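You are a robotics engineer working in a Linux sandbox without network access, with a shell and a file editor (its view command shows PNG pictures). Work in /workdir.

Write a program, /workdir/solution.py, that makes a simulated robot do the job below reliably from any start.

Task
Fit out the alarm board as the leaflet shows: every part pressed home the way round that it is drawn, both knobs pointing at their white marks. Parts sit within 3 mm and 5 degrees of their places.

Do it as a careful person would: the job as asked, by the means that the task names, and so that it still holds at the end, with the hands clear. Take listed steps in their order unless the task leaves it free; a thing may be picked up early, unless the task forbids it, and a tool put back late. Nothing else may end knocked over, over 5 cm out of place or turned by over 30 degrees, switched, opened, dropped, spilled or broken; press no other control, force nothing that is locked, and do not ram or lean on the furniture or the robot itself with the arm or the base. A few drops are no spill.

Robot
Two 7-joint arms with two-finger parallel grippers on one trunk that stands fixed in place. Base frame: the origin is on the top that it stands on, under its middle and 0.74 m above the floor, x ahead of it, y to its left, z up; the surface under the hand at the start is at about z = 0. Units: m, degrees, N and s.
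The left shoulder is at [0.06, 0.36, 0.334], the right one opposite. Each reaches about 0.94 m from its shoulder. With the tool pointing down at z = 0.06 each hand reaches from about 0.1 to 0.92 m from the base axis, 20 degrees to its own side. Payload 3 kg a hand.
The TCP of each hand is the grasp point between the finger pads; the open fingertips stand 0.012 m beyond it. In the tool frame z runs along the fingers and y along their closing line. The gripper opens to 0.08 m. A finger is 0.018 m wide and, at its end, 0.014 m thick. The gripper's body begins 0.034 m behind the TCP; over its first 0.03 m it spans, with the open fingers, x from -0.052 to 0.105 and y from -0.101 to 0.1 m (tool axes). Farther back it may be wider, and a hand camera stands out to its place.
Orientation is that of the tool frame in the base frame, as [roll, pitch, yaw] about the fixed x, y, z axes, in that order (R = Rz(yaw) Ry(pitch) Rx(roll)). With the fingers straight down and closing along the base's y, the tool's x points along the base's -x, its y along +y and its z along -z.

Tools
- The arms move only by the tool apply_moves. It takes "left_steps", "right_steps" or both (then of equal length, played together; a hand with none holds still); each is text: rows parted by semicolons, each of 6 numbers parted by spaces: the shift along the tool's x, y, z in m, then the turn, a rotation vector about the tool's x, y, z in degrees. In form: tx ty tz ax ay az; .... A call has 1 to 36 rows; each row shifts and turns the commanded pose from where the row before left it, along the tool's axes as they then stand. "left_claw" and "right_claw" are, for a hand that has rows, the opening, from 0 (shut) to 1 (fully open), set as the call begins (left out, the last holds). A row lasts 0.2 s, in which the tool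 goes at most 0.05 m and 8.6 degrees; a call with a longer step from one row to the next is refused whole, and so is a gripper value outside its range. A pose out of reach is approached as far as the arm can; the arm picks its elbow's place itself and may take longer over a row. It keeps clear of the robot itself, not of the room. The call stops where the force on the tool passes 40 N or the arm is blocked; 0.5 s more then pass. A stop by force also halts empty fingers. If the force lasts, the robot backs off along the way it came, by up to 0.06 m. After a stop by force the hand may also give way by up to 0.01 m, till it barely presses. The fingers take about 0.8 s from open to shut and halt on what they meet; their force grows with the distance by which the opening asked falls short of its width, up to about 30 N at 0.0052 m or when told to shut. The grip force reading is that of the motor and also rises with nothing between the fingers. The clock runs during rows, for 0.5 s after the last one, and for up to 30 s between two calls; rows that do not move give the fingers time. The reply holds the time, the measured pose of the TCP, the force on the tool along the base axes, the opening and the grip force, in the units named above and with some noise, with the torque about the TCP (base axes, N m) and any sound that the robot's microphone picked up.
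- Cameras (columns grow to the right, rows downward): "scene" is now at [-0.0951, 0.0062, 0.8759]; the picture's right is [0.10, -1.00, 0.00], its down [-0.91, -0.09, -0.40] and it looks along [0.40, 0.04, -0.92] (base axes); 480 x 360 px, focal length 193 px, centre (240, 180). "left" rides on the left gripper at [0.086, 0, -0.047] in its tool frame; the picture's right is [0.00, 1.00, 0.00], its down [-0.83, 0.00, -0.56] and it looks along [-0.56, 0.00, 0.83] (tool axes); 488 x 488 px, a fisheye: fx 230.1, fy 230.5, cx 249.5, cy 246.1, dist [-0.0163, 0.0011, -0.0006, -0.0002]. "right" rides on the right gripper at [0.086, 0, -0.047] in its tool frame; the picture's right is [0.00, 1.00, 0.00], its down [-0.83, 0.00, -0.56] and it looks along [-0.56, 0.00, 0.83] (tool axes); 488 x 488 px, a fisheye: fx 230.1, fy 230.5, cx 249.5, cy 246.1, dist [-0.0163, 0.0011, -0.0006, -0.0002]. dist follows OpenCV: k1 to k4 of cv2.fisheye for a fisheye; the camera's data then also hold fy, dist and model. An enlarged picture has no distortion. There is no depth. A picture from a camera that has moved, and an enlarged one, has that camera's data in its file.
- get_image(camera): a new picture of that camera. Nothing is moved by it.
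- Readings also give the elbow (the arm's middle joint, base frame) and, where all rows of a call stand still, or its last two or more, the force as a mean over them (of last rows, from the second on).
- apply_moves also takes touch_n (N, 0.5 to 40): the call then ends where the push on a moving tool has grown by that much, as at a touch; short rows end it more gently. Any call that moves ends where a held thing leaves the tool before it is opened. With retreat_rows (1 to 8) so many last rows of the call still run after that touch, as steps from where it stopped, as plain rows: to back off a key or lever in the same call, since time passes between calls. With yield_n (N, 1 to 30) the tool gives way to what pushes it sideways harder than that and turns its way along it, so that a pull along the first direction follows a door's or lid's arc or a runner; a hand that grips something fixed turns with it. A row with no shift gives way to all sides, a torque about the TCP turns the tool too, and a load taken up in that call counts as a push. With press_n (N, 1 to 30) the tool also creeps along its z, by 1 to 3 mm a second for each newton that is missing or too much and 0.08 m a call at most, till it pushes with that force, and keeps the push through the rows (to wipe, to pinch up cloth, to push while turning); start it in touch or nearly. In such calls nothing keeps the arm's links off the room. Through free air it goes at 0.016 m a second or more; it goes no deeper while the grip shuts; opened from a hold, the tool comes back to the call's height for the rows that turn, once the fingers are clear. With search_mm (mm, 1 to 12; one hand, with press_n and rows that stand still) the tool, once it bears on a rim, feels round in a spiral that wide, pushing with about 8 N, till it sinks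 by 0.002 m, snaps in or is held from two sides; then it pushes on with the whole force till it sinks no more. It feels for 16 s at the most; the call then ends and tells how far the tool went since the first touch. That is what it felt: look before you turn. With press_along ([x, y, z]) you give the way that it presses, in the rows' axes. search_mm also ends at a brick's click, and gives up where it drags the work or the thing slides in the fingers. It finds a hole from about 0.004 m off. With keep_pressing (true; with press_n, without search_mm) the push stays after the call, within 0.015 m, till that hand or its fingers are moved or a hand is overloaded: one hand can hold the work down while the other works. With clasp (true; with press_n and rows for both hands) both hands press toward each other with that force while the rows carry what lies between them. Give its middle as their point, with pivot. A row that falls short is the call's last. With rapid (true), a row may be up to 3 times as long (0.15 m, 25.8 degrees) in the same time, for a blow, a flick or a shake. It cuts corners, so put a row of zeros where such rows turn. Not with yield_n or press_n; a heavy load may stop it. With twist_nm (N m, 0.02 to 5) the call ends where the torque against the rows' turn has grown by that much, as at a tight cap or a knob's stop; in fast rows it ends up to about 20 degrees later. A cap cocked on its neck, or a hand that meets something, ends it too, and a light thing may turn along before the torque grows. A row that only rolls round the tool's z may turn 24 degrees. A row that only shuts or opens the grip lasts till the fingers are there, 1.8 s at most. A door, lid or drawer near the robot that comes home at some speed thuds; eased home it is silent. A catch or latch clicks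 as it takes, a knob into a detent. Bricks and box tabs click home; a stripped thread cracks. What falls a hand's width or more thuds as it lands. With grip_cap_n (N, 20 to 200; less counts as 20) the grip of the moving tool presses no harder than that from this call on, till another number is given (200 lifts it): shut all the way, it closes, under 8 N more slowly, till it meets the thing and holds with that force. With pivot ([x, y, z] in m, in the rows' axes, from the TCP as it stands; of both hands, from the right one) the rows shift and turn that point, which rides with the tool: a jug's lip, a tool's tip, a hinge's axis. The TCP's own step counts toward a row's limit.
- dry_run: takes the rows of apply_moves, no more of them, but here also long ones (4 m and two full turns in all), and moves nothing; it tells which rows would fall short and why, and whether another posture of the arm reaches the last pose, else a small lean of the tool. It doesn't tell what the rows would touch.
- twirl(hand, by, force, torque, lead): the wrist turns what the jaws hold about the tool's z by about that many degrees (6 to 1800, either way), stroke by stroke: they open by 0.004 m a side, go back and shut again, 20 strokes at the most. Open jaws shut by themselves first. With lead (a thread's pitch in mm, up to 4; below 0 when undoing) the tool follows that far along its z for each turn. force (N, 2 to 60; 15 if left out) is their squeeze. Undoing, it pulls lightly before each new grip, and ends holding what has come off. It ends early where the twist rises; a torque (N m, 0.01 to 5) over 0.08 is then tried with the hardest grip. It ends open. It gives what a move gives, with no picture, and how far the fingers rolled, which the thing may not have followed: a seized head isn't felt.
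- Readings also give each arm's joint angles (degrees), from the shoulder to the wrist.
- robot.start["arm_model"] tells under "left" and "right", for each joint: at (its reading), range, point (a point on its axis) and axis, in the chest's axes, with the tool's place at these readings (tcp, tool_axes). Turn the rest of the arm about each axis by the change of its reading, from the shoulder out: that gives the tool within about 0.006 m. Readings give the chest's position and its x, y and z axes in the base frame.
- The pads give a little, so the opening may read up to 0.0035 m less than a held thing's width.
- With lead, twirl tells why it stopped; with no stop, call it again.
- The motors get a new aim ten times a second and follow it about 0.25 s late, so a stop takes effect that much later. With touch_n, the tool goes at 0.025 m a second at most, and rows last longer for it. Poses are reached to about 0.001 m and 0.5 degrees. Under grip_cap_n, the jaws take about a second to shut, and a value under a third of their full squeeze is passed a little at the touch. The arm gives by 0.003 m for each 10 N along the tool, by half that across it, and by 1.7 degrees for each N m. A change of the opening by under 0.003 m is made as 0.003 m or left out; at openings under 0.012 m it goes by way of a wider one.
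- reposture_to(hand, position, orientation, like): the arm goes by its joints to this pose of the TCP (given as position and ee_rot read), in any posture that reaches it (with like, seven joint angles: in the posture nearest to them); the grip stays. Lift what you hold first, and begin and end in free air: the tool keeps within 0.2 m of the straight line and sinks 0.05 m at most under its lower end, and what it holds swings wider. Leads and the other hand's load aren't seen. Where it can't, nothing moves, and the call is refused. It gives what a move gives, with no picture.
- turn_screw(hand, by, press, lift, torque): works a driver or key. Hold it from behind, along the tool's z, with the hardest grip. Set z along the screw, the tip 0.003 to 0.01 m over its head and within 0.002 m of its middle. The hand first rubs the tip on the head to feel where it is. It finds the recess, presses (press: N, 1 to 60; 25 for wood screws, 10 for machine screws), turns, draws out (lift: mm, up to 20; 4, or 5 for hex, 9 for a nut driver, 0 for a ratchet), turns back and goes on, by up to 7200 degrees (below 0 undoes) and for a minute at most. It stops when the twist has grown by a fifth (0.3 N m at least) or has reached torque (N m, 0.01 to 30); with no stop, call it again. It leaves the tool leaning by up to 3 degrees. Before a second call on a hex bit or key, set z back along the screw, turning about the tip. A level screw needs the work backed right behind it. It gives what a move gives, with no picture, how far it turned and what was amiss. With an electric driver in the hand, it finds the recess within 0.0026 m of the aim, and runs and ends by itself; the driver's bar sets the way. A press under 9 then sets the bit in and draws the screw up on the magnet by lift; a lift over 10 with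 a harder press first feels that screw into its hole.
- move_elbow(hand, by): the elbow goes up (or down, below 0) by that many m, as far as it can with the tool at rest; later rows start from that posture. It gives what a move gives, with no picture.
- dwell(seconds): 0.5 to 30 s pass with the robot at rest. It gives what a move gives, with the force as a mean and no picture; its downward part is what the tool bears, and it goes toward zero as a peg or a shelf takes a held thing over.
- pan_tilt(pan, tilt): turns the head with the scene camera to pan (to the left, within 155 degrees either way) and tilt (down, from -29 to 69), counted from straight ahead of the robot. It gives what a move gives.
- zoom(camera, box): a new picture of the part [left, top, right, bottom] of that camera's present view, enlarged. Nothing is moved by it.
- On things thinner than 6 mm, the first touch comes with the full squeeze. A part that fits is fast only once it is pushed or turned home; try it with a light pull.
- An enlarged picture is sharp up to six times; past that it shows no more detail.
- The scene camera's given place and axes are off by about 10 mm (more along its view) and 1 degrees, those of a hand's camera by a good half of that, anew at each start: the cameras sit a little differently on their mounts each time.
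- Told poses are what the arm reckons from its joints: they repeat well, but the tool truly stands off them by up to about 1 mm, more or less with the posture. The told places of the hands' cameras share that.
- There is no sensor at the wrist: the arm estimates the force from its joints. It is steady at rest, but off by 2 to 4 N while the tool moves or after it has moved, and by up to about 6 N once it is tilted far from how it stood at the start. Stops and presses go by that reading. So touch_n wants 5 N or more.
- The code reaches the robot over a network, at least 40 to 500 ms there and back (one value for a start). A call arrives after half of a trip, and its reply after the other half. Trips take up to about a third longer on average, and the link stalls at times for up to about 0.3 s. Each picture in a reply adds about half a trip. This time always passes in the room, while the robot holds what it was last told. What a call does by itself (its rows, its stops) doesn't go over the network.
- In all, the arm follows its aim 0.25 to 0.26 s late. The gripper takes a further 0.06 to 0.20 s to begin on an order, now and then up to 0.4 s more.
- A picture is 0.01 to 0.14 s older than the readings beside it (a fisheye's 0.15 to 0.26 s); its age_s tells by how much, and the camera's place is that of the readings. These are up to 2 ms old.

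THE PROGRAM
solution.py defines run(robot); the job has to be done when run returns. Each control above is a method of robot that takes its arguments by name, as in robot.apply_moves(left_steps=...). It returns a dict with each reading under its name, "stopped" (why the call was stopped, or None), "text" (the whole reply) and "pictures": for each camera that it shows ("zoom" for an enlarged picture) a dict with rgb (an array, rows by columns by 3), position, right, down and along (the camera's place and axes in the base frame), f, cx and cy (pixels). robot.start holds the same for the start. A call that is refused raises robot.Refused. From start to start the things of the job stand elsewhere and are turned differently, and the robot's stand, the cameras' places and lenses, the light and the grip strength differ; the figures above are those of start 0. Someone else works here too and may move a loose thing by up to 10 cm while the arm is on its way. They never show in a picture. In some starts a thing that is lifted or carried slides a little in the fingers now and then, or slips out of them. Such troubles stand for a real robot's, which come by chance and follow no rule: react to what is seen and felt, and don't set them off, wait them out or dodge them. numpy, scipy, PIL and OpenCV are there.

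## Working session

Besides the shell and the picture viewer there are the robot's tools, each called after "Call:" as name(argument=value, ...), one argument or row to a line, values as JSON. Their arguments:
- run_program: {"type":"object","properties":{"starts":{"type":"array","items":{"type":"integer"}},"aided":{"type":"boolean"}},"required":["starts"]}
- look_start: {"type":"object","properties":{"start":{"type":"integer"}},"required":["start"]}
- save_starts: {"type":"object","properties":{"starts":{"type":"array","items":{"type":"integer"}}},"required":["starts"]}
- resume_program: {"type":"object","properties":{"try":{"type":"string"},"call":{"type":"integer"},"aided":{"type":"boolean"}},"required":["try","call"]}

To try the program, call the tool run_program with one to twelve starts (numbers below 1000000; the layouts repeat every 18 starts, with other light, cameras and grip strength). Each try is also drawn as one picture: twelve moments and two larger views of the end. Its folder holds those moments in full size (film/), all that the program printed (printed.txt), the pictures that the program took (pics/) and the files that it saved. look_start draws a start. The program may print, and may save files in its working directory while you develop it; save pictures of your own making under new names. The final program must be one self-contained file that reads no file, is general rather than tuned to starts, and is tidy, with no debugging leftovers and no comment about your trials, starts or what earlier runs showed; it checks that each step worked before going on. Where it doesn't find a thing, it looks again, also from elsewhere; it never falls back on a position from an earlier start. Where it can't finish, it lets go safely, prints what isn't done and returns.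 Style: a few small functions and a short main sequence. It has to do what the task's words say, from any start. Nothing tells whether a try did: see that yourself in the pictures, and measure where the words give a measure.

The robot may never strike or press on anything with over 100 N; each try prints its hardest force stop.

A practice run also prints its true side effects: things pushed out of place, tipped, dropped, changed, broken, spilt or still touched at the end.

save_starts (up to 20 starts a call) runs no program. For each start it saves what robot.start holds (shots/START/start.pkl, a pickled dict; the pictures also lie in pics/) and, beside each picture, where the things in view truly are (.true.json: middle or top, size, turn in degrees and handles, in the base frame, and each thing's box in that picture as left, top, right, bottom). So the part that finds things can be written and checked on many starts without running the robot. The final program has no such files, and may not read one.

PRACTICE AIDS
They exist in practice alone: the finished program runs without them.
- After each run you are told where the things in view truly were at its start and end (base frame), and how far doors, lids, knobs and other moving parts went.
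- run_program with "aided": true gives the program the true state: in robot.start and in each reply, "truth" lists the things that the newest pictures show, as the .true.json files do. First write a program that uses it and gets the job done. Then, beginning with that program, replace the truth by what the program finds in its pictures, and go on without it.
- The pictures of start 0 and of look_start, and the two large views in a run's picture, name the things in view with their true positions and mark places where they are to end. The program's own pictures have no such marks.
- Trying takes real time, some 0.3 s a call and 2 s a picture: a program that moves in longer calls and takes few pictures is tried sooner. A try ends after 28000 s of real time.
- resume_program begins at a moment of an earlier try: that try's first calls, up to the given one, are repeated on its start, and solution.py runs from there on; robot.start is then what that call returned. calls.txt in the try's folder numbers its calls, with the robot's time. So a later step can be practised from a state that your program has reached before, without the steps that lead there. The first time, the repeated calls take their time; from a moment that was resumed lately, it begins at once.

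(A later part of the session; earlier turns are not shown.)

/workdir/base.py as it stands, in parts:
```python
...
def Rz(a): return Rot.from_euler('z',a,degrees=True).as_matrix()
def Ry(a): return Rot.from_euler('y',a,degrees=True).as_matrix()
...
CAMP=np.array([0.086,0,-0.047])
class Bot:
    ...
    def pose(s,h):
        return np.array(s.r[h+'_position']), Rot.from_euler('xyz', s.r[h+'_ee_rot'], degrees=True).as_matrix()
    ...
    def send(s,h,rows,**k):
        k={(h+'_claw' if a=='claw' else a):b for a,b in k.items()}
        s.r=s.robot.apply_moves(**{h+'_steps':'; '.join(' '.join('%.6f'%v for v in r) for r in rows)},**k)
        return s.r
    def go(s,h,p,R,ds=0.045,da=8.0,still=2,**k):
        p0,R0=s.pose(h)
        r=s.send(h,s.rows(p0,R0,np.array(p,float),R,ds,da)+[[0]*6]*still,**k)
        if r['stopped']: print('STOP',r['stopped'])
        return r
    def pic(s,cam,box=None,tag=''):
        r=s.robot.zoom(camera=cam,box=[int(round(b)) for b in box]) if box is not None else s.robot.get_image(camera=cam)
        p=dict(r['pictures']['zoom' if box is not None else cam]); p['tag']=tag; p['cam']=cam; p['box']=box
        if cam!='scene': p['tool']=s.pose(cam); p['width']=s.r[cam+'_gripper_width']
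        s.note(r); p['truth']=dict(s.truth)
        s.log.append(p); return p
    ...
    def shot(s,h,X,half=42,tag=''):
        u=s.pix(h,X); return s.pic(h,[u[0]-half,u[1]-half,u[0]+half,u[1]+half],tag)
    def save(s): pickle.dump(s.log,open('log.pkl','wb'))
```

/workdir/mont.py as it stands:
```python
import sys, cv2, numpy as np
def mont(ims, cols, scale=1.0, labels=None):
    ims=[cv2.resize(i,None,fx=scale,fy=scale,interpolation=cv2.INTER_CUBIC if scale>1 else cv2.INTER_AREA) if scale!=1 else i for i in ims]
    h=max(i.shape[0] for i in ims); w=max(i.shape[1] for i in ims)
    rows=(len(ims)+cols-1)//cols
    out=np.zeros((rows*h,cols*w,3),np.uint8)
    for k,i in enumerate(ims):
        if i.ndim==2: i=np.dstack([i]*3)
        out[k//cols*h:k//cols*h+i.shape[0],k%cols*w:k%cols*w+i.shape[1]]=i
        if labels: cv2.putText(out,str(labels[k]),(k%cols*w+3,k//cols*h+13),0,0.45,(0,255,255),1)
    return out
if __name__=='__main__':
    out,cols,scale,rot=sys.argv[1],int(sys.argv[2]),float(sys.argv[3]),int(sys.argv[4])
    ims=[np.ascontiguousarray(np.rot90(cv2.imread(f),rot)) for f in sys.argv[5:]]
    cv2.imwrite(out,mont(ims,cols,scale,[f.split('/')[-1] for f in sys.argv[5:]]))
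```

View /workdir/tmp/a.png

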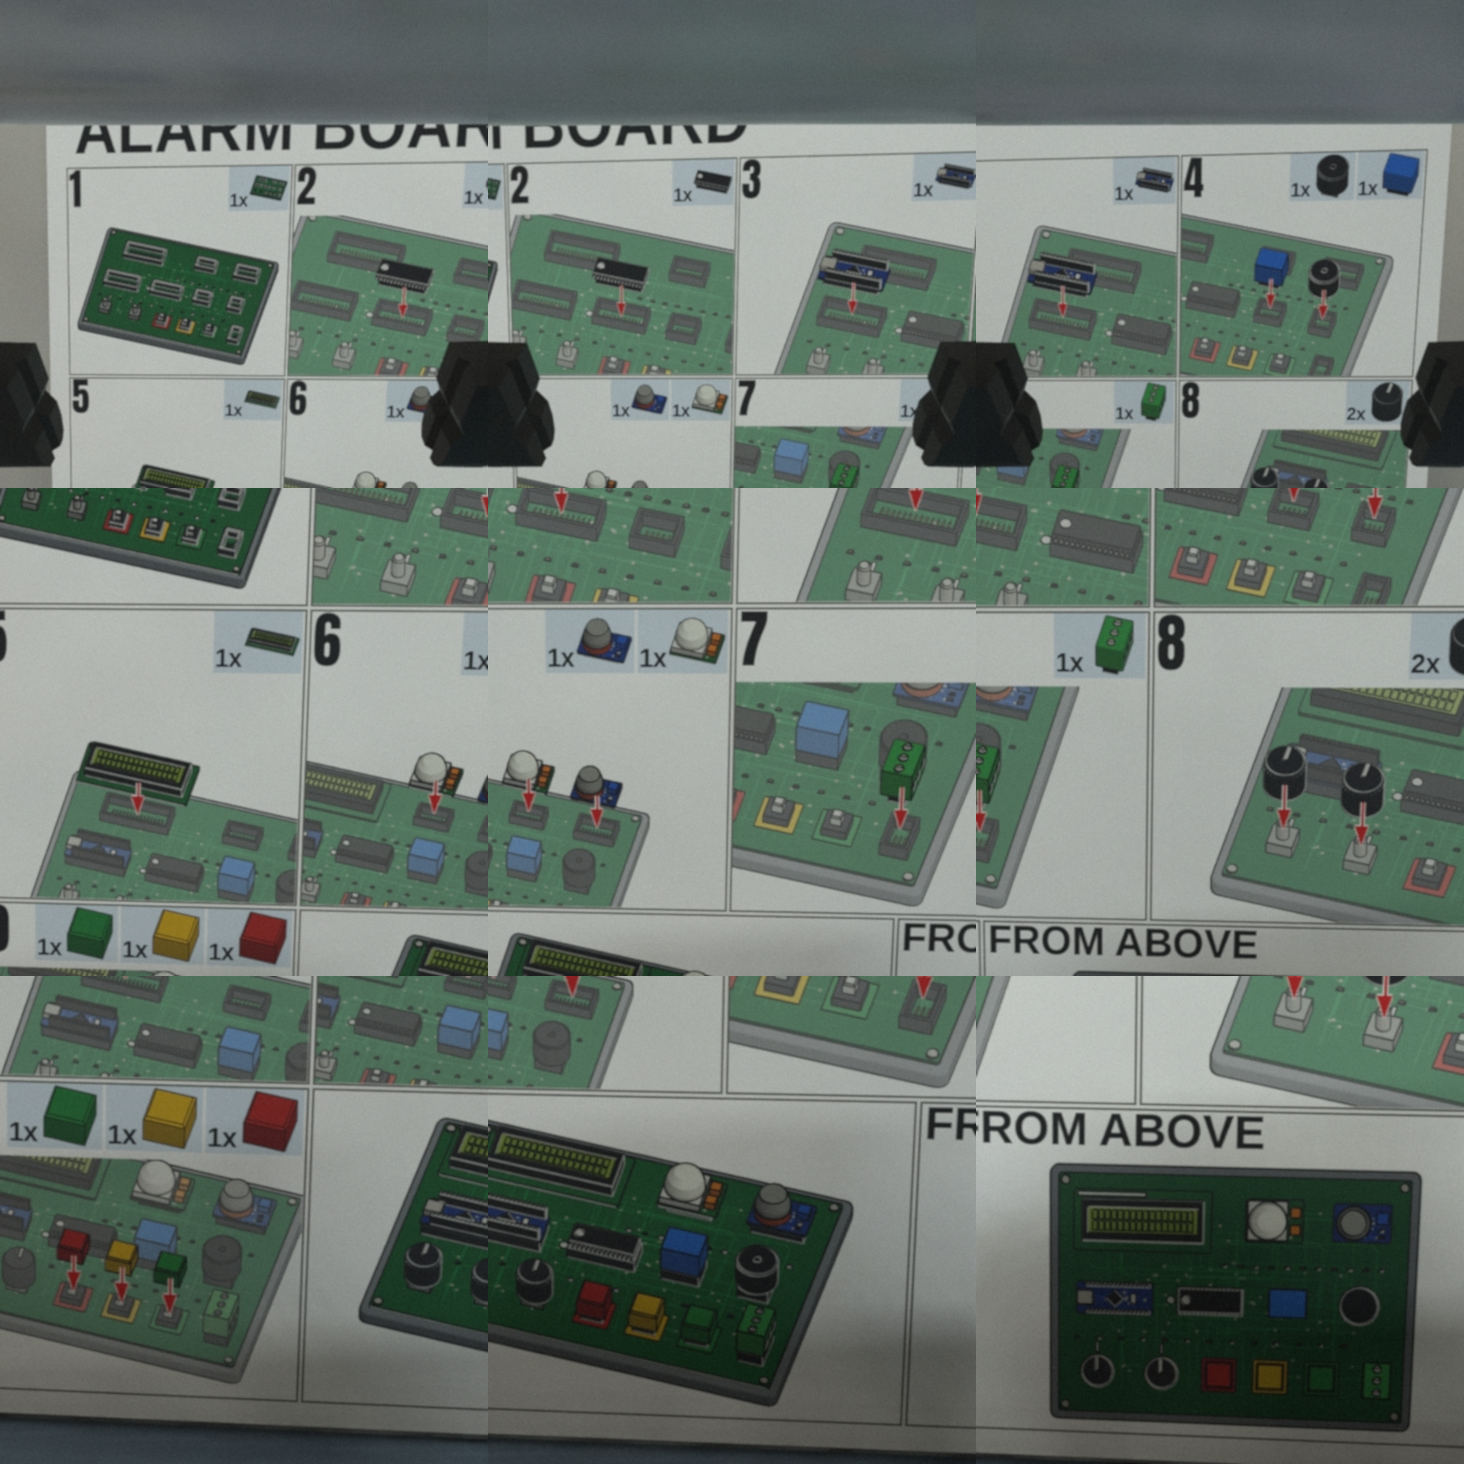

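View /workdir/tmp/p0.png

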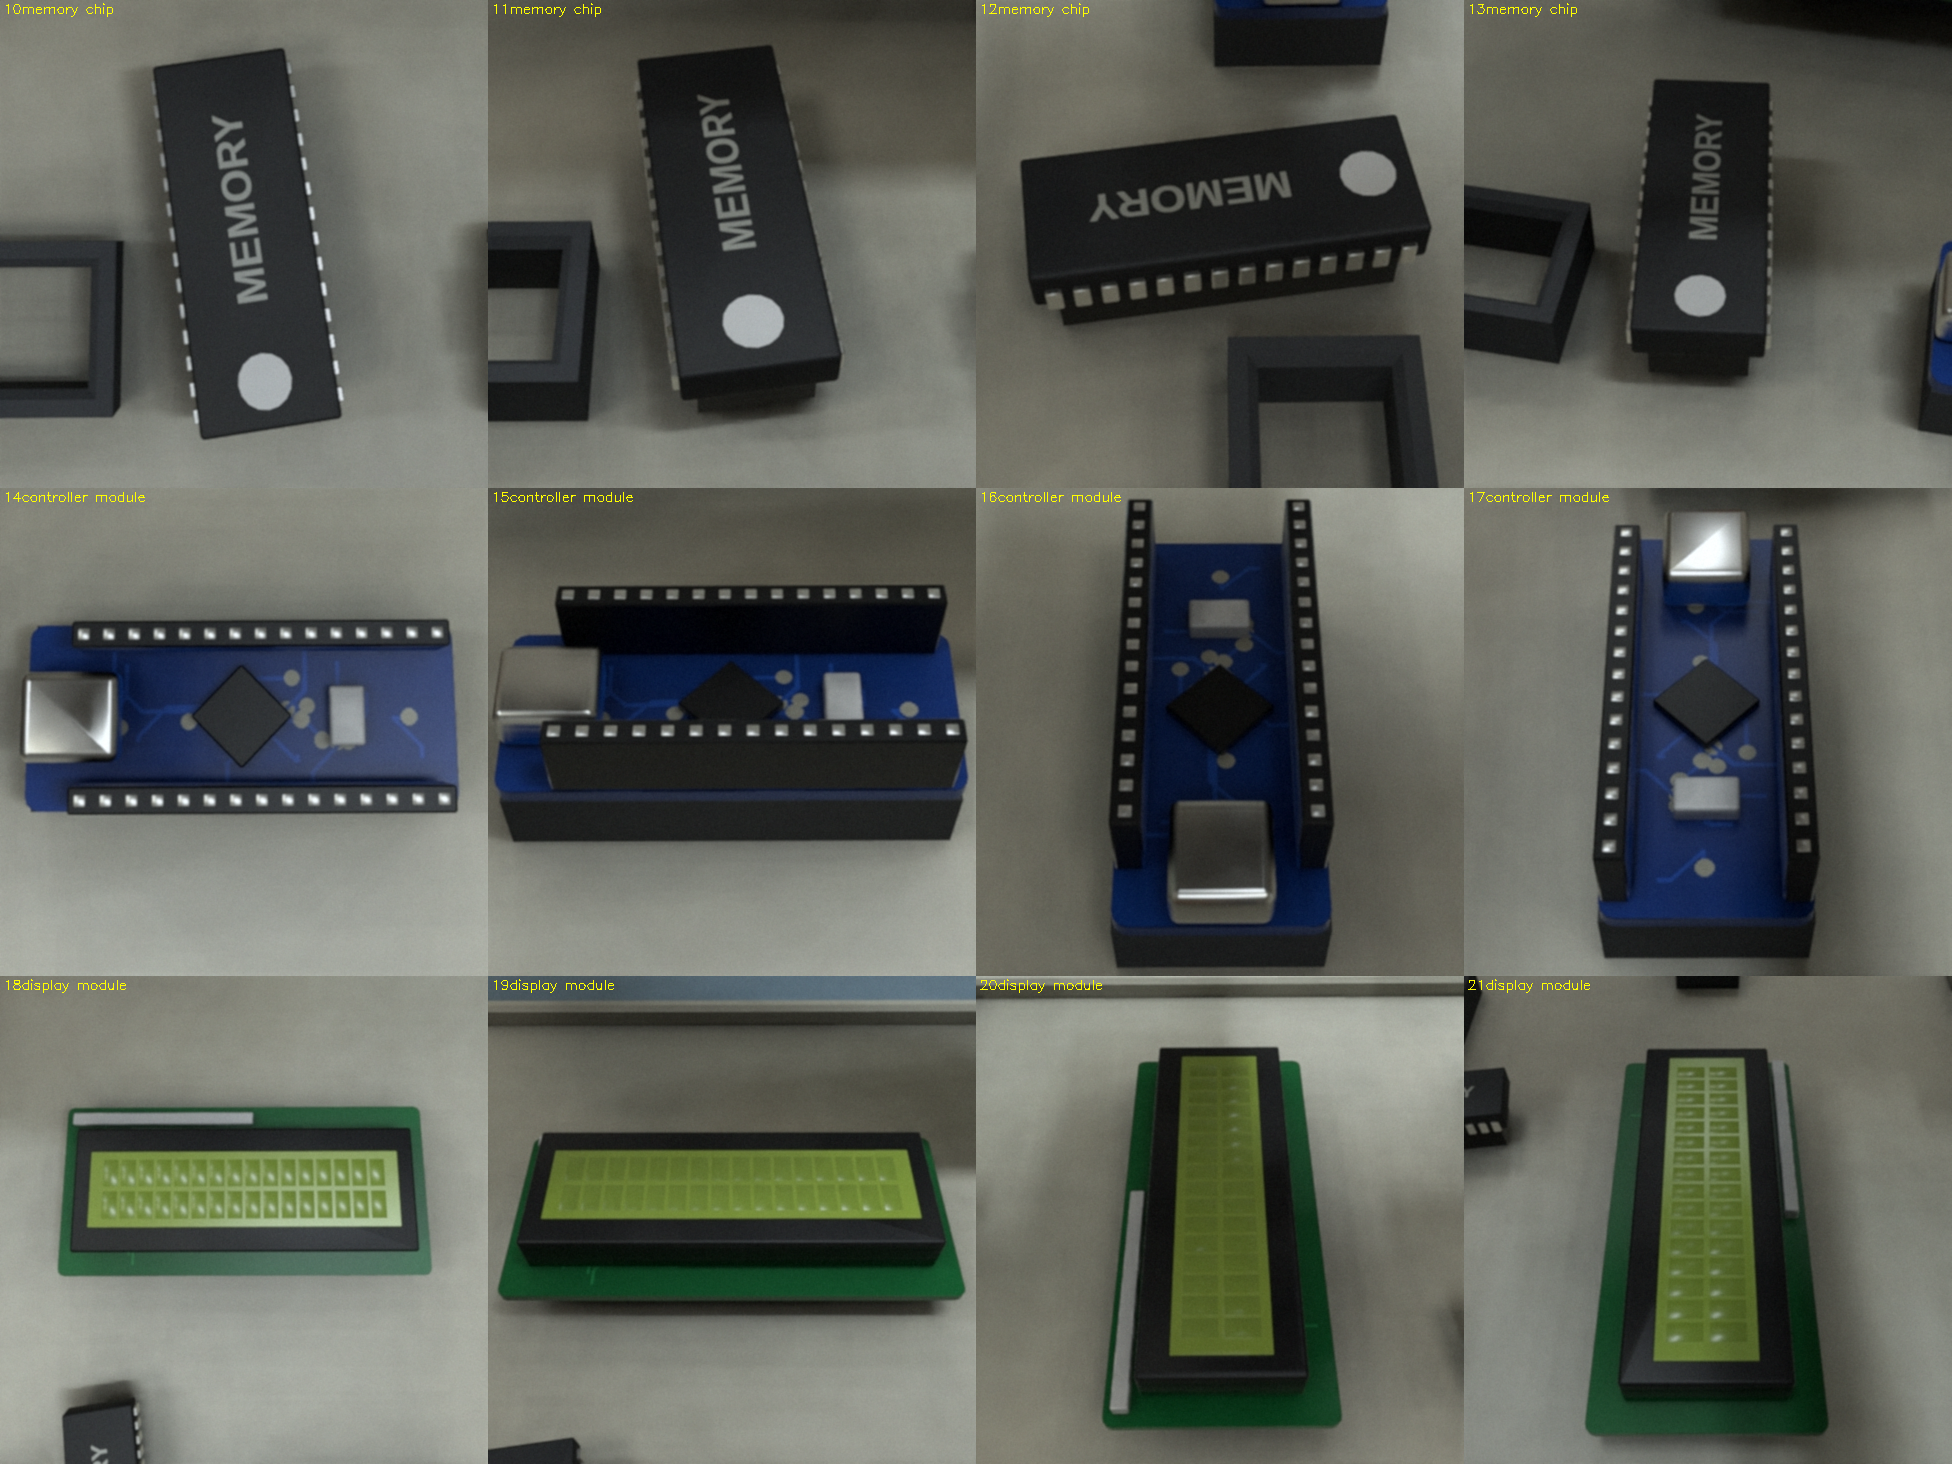

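View /workdir/tmp/p1.png

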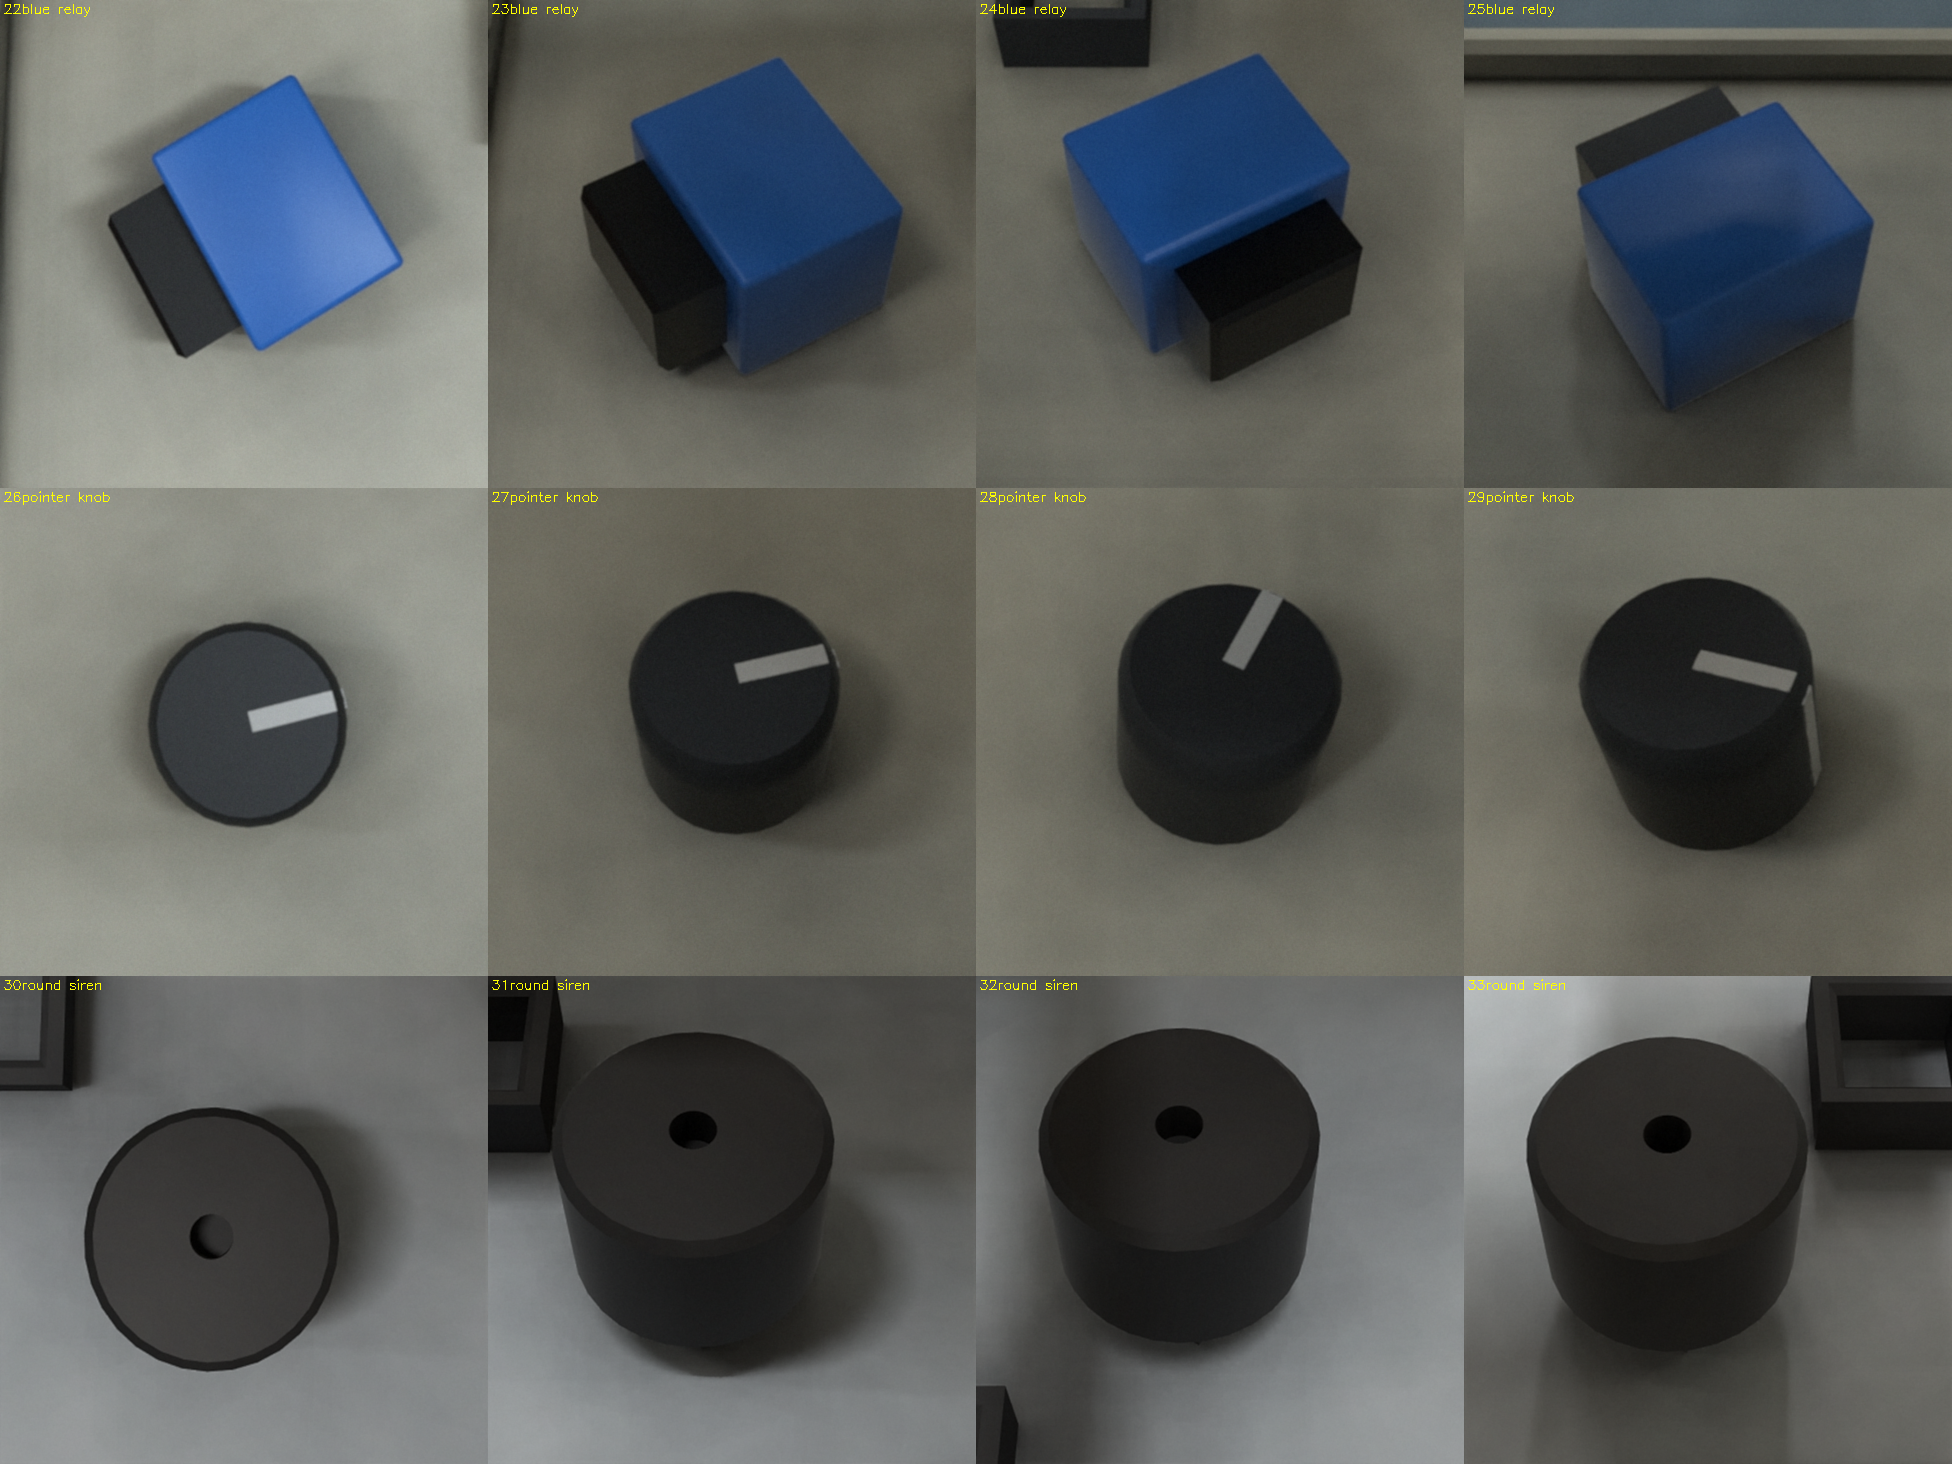

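View /workdir/tmp/p2.png

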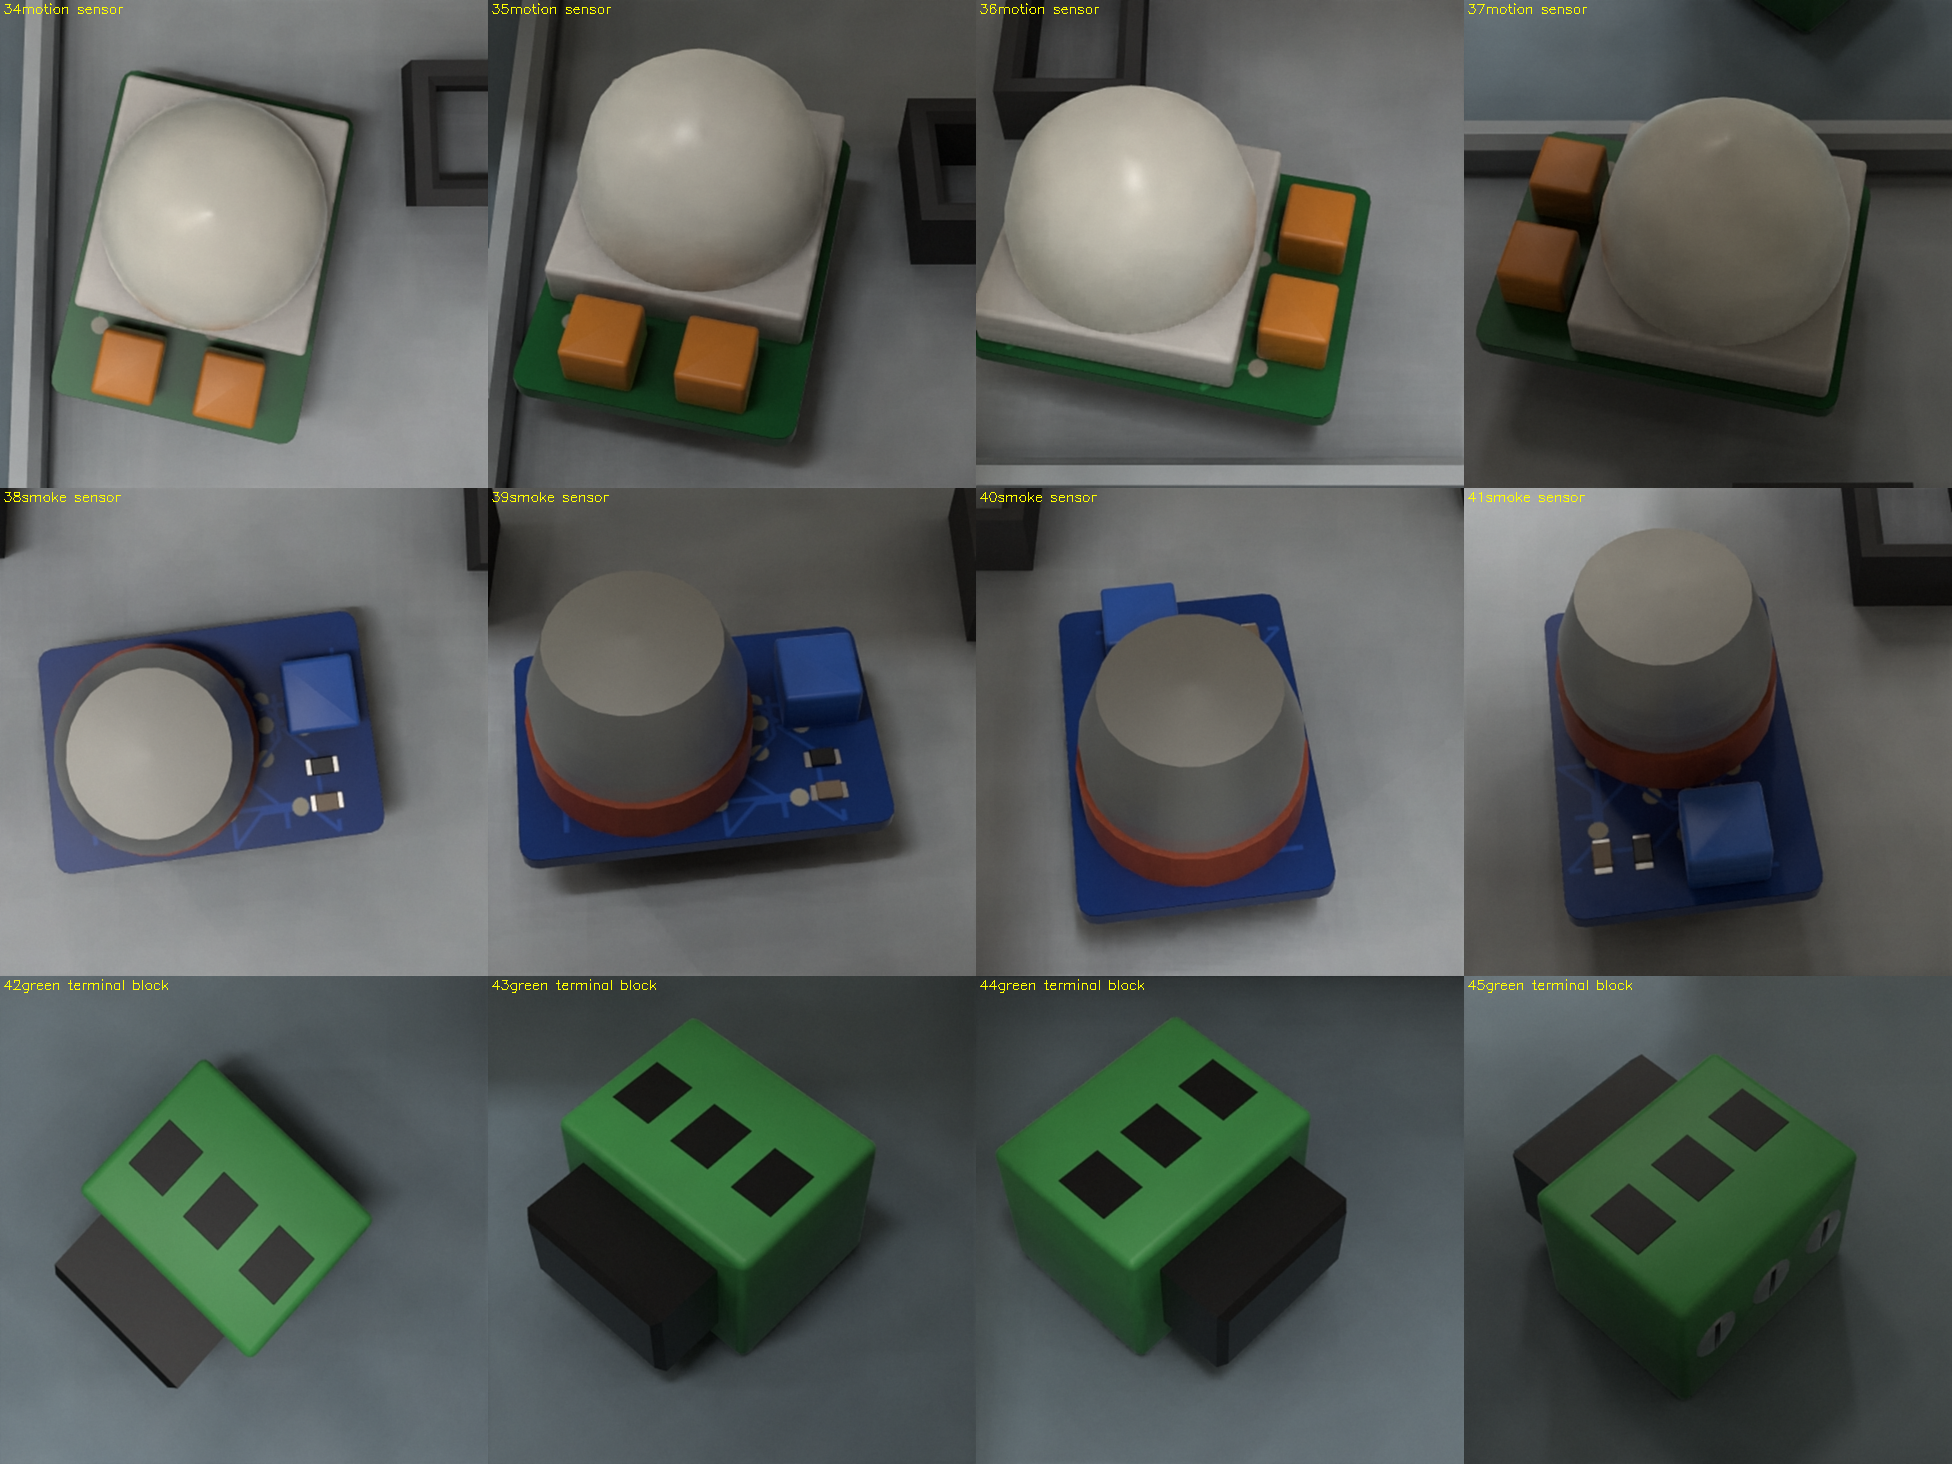

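```bash
cd /workdir; cat base.py > solution.py; cat >> solution.py <<'EOF'

def run(robot):
    b=Bot(robot)
    b.go('left',[0.45,0.5,0.35],D); b.go('right',[0.45,-0.45,0.35],D)
    b.pic('scene',[150,110,340,240])
    T=dict(b.truth)
    P=np.array([0.33,0.10,0.25])
    b.go('left',P,D)
    R=Rz(90)@Ry(-45)@D
    b.go('right',[0.33,-0.2,0.27],R)
    b.shot('right',P+[0,0,0.06],90,'hand'); b.shot('right',P+[0,0,0.02],42,'hand')
    b.go('left',P,Rz(-90)@D)
    b.shot('right',P+[0,0,0.06],90,'hand'); b.shot('right',P+[0,0,0.02],42,'hand')
    b.go('left',P,D,claw=0.25)
    b.shot('right',P+[0,0,0.0],42,'hand'); b.shot('left',P,60,'hand')
    b.go('left',[0.45,0.5,0.35],D)
    b.go('right',[0.42,-0.35,0.2],D)
    # tilt probing on the bare table
    for a in (0,-30,-45,-55,-65,10,20,30,40):
        R=Rz(-90)@Ry(a)@D if a<=0 else Rz(90)@Ry(a)@D
        X=np.array([0.58,-0.42,0.08])
        if a==10: b.go('right',X+[0,0,0.05],D)
        b.go('right',X,R,claw=0.3)
        r=b.go('right',X-[0,0,0.085],R,ds=0.004,still=0,touch_n=6)
        print(a,r['right_position'],r['right_ee_rot'],r['right_contact_force'],r['right_moment'],r['right_joint angles'])
        b.go('right',X,R)
    b.save()
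EOF
```

```text
(no output)
```

Call:
run_program(
  starts=[0],
  aided=true,
)

```text
start 0: the program ran to its end; ended at 96 s after 43 calls; force stops 0; side effects: none; picture: runs/005_start0/film.png
truly, at the start (base frame, m): alarm board middle [0.271, 0.023, 0.016], turned 16.0 degrees; memory chip middle [0.337, 0.282, 0.011], turned 8.0 degrees; controller module middle [0.328, 0.233, 0.014], turned -90.0 degrees; blue relay middle [0.31, 0.364, 0.014], turned 30.0 degrees; round siren middle [0.325, -0.199, 0.017], turned -35.0 degrees; display module middle [0.398, 0.256, 0.014], turned -90.0 degrees; motion sensor middle [0.406, -0.139, 0.019], turned 168.0 degrees; smoke sensor middle [0.392, -0.21, 0.017], turned -82.0 degrees; green terminal block middle [0.42, -0.081, 0.008], turned 137.0 degrees; pointer knob middle [0.244, 0.283, 0.013], turned -166.0 degrees; pointer knob middle [0.21, 0.234, 0.013], turned 105.0 degrees; alarm leaflet middle [0.607, 0.057, 0.133], turned -93.0 degrees; beige parts tray middle [0.328, 0.285, 0.007], turned -90.0 degrees; grey parts tray middle [0.349, -0.229, 0.007], turned -90.0 degrees; orange t-shirt middle [0.375, 0.566, 0.007], its own corners (two of the hem, then the upper outer ends) [[0.237, 0.434, 0.011], [0.512, 0.433, 0.011], [0.422, 0.542, 0.005], [0.328, 0.544, 0.005]], the middle of its top edge [0.375, 0.455, 0.006], 44% lying open
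truly, at the end (base frame, m): alarm board middle [0.271, 0.023, 0.016], turned 16.0 degrees; memory chip middle [0.337, 0.282, 0.011], turned 8.0 degrees; controller module middle [0.328, 0.233, 0.014], turned -90.0 degrees; blue relay middle [0.31, 0.364, 0.014], turned 30.0 degrees; round siren middle [0.325, -0.199, 0.017], turned -35.0 degrees; display module middle [0.398, 0.256, 0.014], turned -90.0 degrees; motion sensor middle [0.406, -0.139, 0.019], turned 168.0 degrees; smoke sensor middle [0.392, -0.21, 0.017], turned -82.0 degrees; green terminal block middle [0.42, -0.081, 0.008], turned 137.0 degrees; pointer knob middle [0.244, 0.283, 0.013], turned -166.0 degrees; pointer knob middle [0.21, 0.234, 0.013], turned 105.0 degrees; yellow duster middle [0.328, -0.493, 0.016], its own corners [[0.414, -0.452, 0.001], [0.434, -0.532, 0.013], [0.223, -0.504, 0.001], [0.283, -0.422, 0.002]], 30% lying open; grey parts tray middle [0.349, -0.229, 0.007], turned -90.0 degrees; orange t-shirt middle [0.375, 0.566, 0.007], its own corners (two of the hem, then the upper outer ends) [[0.237, 0.434, 0.011], [0.512, 0.433, 0.011], [0.422, 0.542, 0.005], [0.328, 0.544, 0.005]], the middle of its top edge [0.375, 0.455, 0.006], 44% lying open; beige parts tray middle [0.328, 0.285, 0.007], turned -90.0 degrees
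, 0.2, 90.2] [1.1, 0.3, 1.3] [-0.14, 0.07, 0.23] [-27.4, 34.0, 17.4, 128.5, -28.3, 21.2, 103.7]
STOP stopped in row 19 (right hand): the force on the tool changed by as much as was asked; the commanded pose now lies on the row's line, as far along as the tool got
-30 [0.5803, -0.4197, 0.0156] [179.9, 30.1, 90.1] [0.3, 0.1, 3.2] [-0.15, 0.1, 0.15] [46.9, 46.1, -43.4, 129.1, 0.5, 20.5, 101.3]
STOP stopped in row 14 (right hand): the force on the tool changed by as much as was asked; the commanded pose now lies on the row's line, as far along as the tool got
-45 [0.5803, -0.4205, 0.033] [-179.9, 44.9, 90.2] [0.9, 1.0, 1.2] [-0.09, 0.0, 0.32] [65.3, 61.2, -55.9, 127.3, 11.3, 28.3, 100.0]
STOP stopped in row 9 (right hand): the force on the tool changed by as much as was asked; the commanded pose now lies on the row's line, as far along as the tool got
-55 [0.5798, -0.4198, 0.0506] [179.9, 55.1, 89.8] [1.5, 2.2, 2.3] [-0.18, -0.05, 0.15] [73.5, 71.1, -61.1, 125.8, 14.1, 34.9, 101.2]
STOP stopped in row 5 (right hand): the force on the tool changed by as much as was asked; the commanded pose now lies on the row's line, as far along as the tool got
-65 [0.5806, -0.42, 0.0692] [-179.3, 64.6, 90.9] [2.0, 0.2, 0.6] [-0.19, -0.06, 0.15] [77.7, 77.4, -63.8, 124.3, 10.5, 40.2, 104.6]
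STOP stopped in row 19 (right hand): the force on the tool changed by as much as was asked; the commanded pose now lies on the row's line, as far along as the tool got
10 [0.5801, -0.4194, 0.0141] [179.9, -10.0, -90.0] [0.2, -1.6, 3.5] [0.09, 0.19, 0.06] [4.3, 32.2, -9.6, 129.9, -15.7, 18.4, -79.0]
STOP stopped in row 19 (right hand): the force on the tool changed by as much as was asked; the commanded pose now lies on the row's line, as far along as the tool got
20 [0.5815, -0.4187, 0.015] [-180.0, -19.9, -90.0] [0.1, 0.5, 1.8] [-0.05, 0.02, 0.12] [13.4, 33.5, -17.1, 128.4, -29.9, 21.7, -62.9]
STOP stopped in row 19 (right hand): the force on the tool changed by as much as was asked; the commanded pose now lies on the row's line, as far along as the tool got
30 [0.5805, -0.4197, 0.0155] [-179.8, -30.2, -89.8] [0.5, 0.5, 2.8] [0.03, -0.09, 0.3] [20.4, 35.3, -21.8, 126.5, -41.7, 27.3, -49.5]
STOP stopped in row 19 (right hand): the force on the tool changed by as much as was asked; the commanded pose now lies on the row's line, as far along as the tool got
40 [0.5797, -0.4198, 0.0156] [-179.8, -40.2, -90.0] [0.2, 0.8, 1.4] [-0.02, -0.13, 0.19] [25.4, 37.7, -23.5, 124.1, -49.0, 35.3, -40.0]
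```

```bash
cd /workdir; head -3 runs/005_start0/printed.txt; python3 -c "
import pickle,cv2,numpy as np
from mont import mont
L=pickle.load(open('runs/005_start0/log.pkl','rb'))
f=lambda p,r=0: np.ascontiguousarray(np.rot90(p['rgb'][...,::-1],r))
lf=[p for p in L if p['tag']=='hand']
cv2.imwrite('tmp/a.png',mont([f(p,2) for p in lf],3))
"
```

```text
STOP stopped in row 19 (right hand): the force on the tool changed by as much as was asked; the commanded pose now lies on the row's line, as far along as the tool got
0 [0.5807, -0.4189, 0.0127] [-179.9, 0.2, 90.2] [1.1, 0.3, 1.3] [-0.14, 0.07, 0.23] [-27.4, 34.0, 17.4, 128.5, -28.3, 21.2, 103.7]
STOP stopped in row 19 (right hand): the force on the tool changed by as much as was asked; the commanded pose now lies on the row's line, as far along as the tool got
```

View /workdir/tmp/a.png

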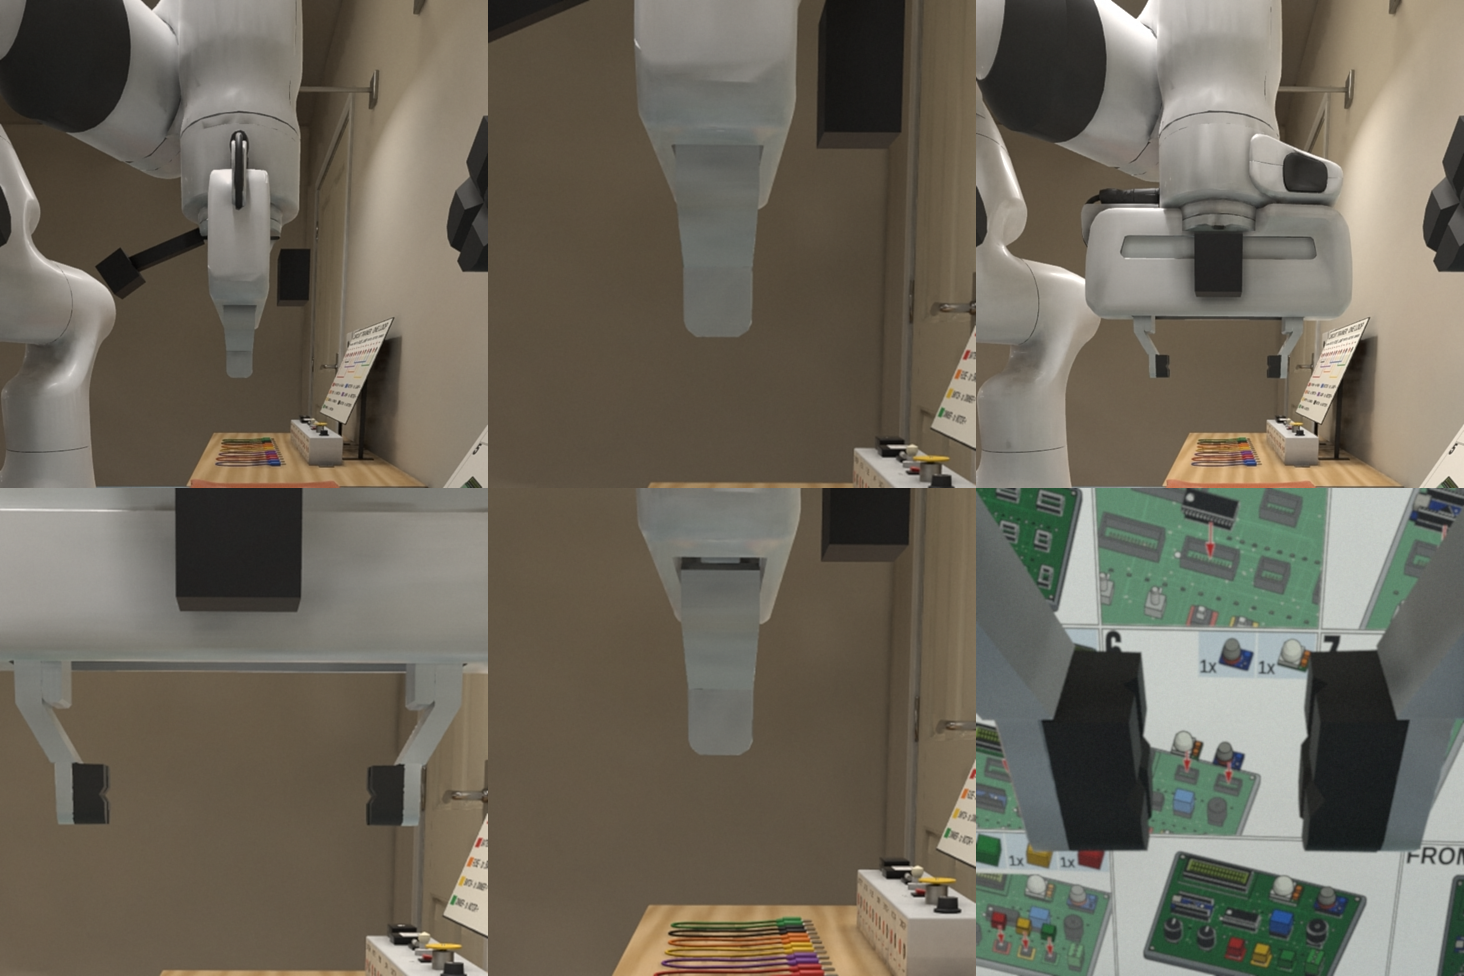

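```bash
cd /workdir; cat base.py > solution.py; cat >> solution.py <<'EOF'

def run(robot):
    b=Bot(robot)
    b.go('left',[0.45,0.5,0.35],D); b.go('right',[0.45,-0.45,0.35],D)
    b.pic('scene',[150,110,340,240])
    T=dict(b.truth)
    B=np.array(T['alarm board']['centre']); RB=Rz(T['alarm board']['yaw'])
    home={'left':[0.4,0.45,0.3],'right':[0.4,-0.45,0.3]}
    for h in ('left','right'):
        s=1 if h=='left' else -1
        for yaw,tilt,ht in ((0,30,0.22),(-s*80,20,0.22),(-s*80,-10,0.2),(0,0,0.16),(s*70,0,0.18),(s*70,30,0.2)):
            R=Rz(yaw)@Ry(tilt)@D
            ax=R@[-0.5613,0,0.8276]
            b.go(h,B-ax*ht/-ax[2]-R@CAMP,R); b.shot(h,B,115,'board')
            if tilt in (30,0) and yaw==0:
                for dx in (-0.055,0.055):
                    for dy in (-0.04,0.04): b.shot(h,B+RB@[dx,dy,0],70,'boardz')
        b.go(h,[0.35,s*0.1,0.25],D); b.go(h,home[h],D)
    for h,names in (('left',[('memory chip',0.025),('controller module',0.027),('display module',0.026),('pointer knob',0.024)]),('right',[('round siren',0.028),('motion sensor',0.022),('smoke sensor',0.022),('red key top',0.021)])):
        s=1 if h=='left' else -1; o='right' if s==1 else 'left'
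        b.go(h,home[h],D)
        Ro=Rz(90*s)@Ry(-50)@D
        b.go(o,[0.35,-s*0.3,0.25],D)
        b.go(o,[0.35,-s*0.12,0.235],Ro)
        for n,z in names:
            if n not in T: b.shot(h,[0.25,s*0.28,0],120); T.update({k:v for k,v in b.truth.items() if k not in T})
            X=np.array(T[n]['centre']); yaw=(T[n]['yaw']+90)%180-90
            R=Rz(yaw)@D; X[2]=z
            b.go(h,X+[0,0,0.08],R,claw=min(1,(T[n]['size'][1]+0.012)/0.08)); b.go(h,X,R,ds=0.02)
            r=b.send(h,[[0]*6],claw=0); print(n,r[h+'_gripper_width'],r[h+'_grip_force'])
            b.go(h,X+[0,0,0.1],R,ds=0.02)
            b.shot(h,b.pose(h)[0]+[0,0,-0.012],65,'own '+n)
            P=np.array([0.35,-s*0.02,0.21])
            for y2,t2 in ((0,0),(-s*90,0),(-s*90,-45)):
                R2=Rz(y2)@Ry(t2)@D
                b.go(h,P,R2); b.shot(o,P+R2@[0,0,0.012],42 if 'disp' not in n else 70,'side '+n)
            b.go(h,X+[0,0,0.1],R); b.go(h,X+[0,0,0.001],R,ds=0.02); b.send(h,[[0]*6],claw=min(1,(T[n]['size'][1]+0.012)/0.08)); b.go(h,X+[0,0,0.1],R,ds=0.02)
        b.go(h,home[h],D); b.go(o,[0.35,-s*0.3,0.25],D); b.go(o,home[o],D)
    b.save()
EOF
python3 mont.py tmp/a.png 4 0.8 0 shots/{2,3,5,6,8,9,11,12,14,15,16,17}/pics/000_scene.png
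```

```text
(no output)
```

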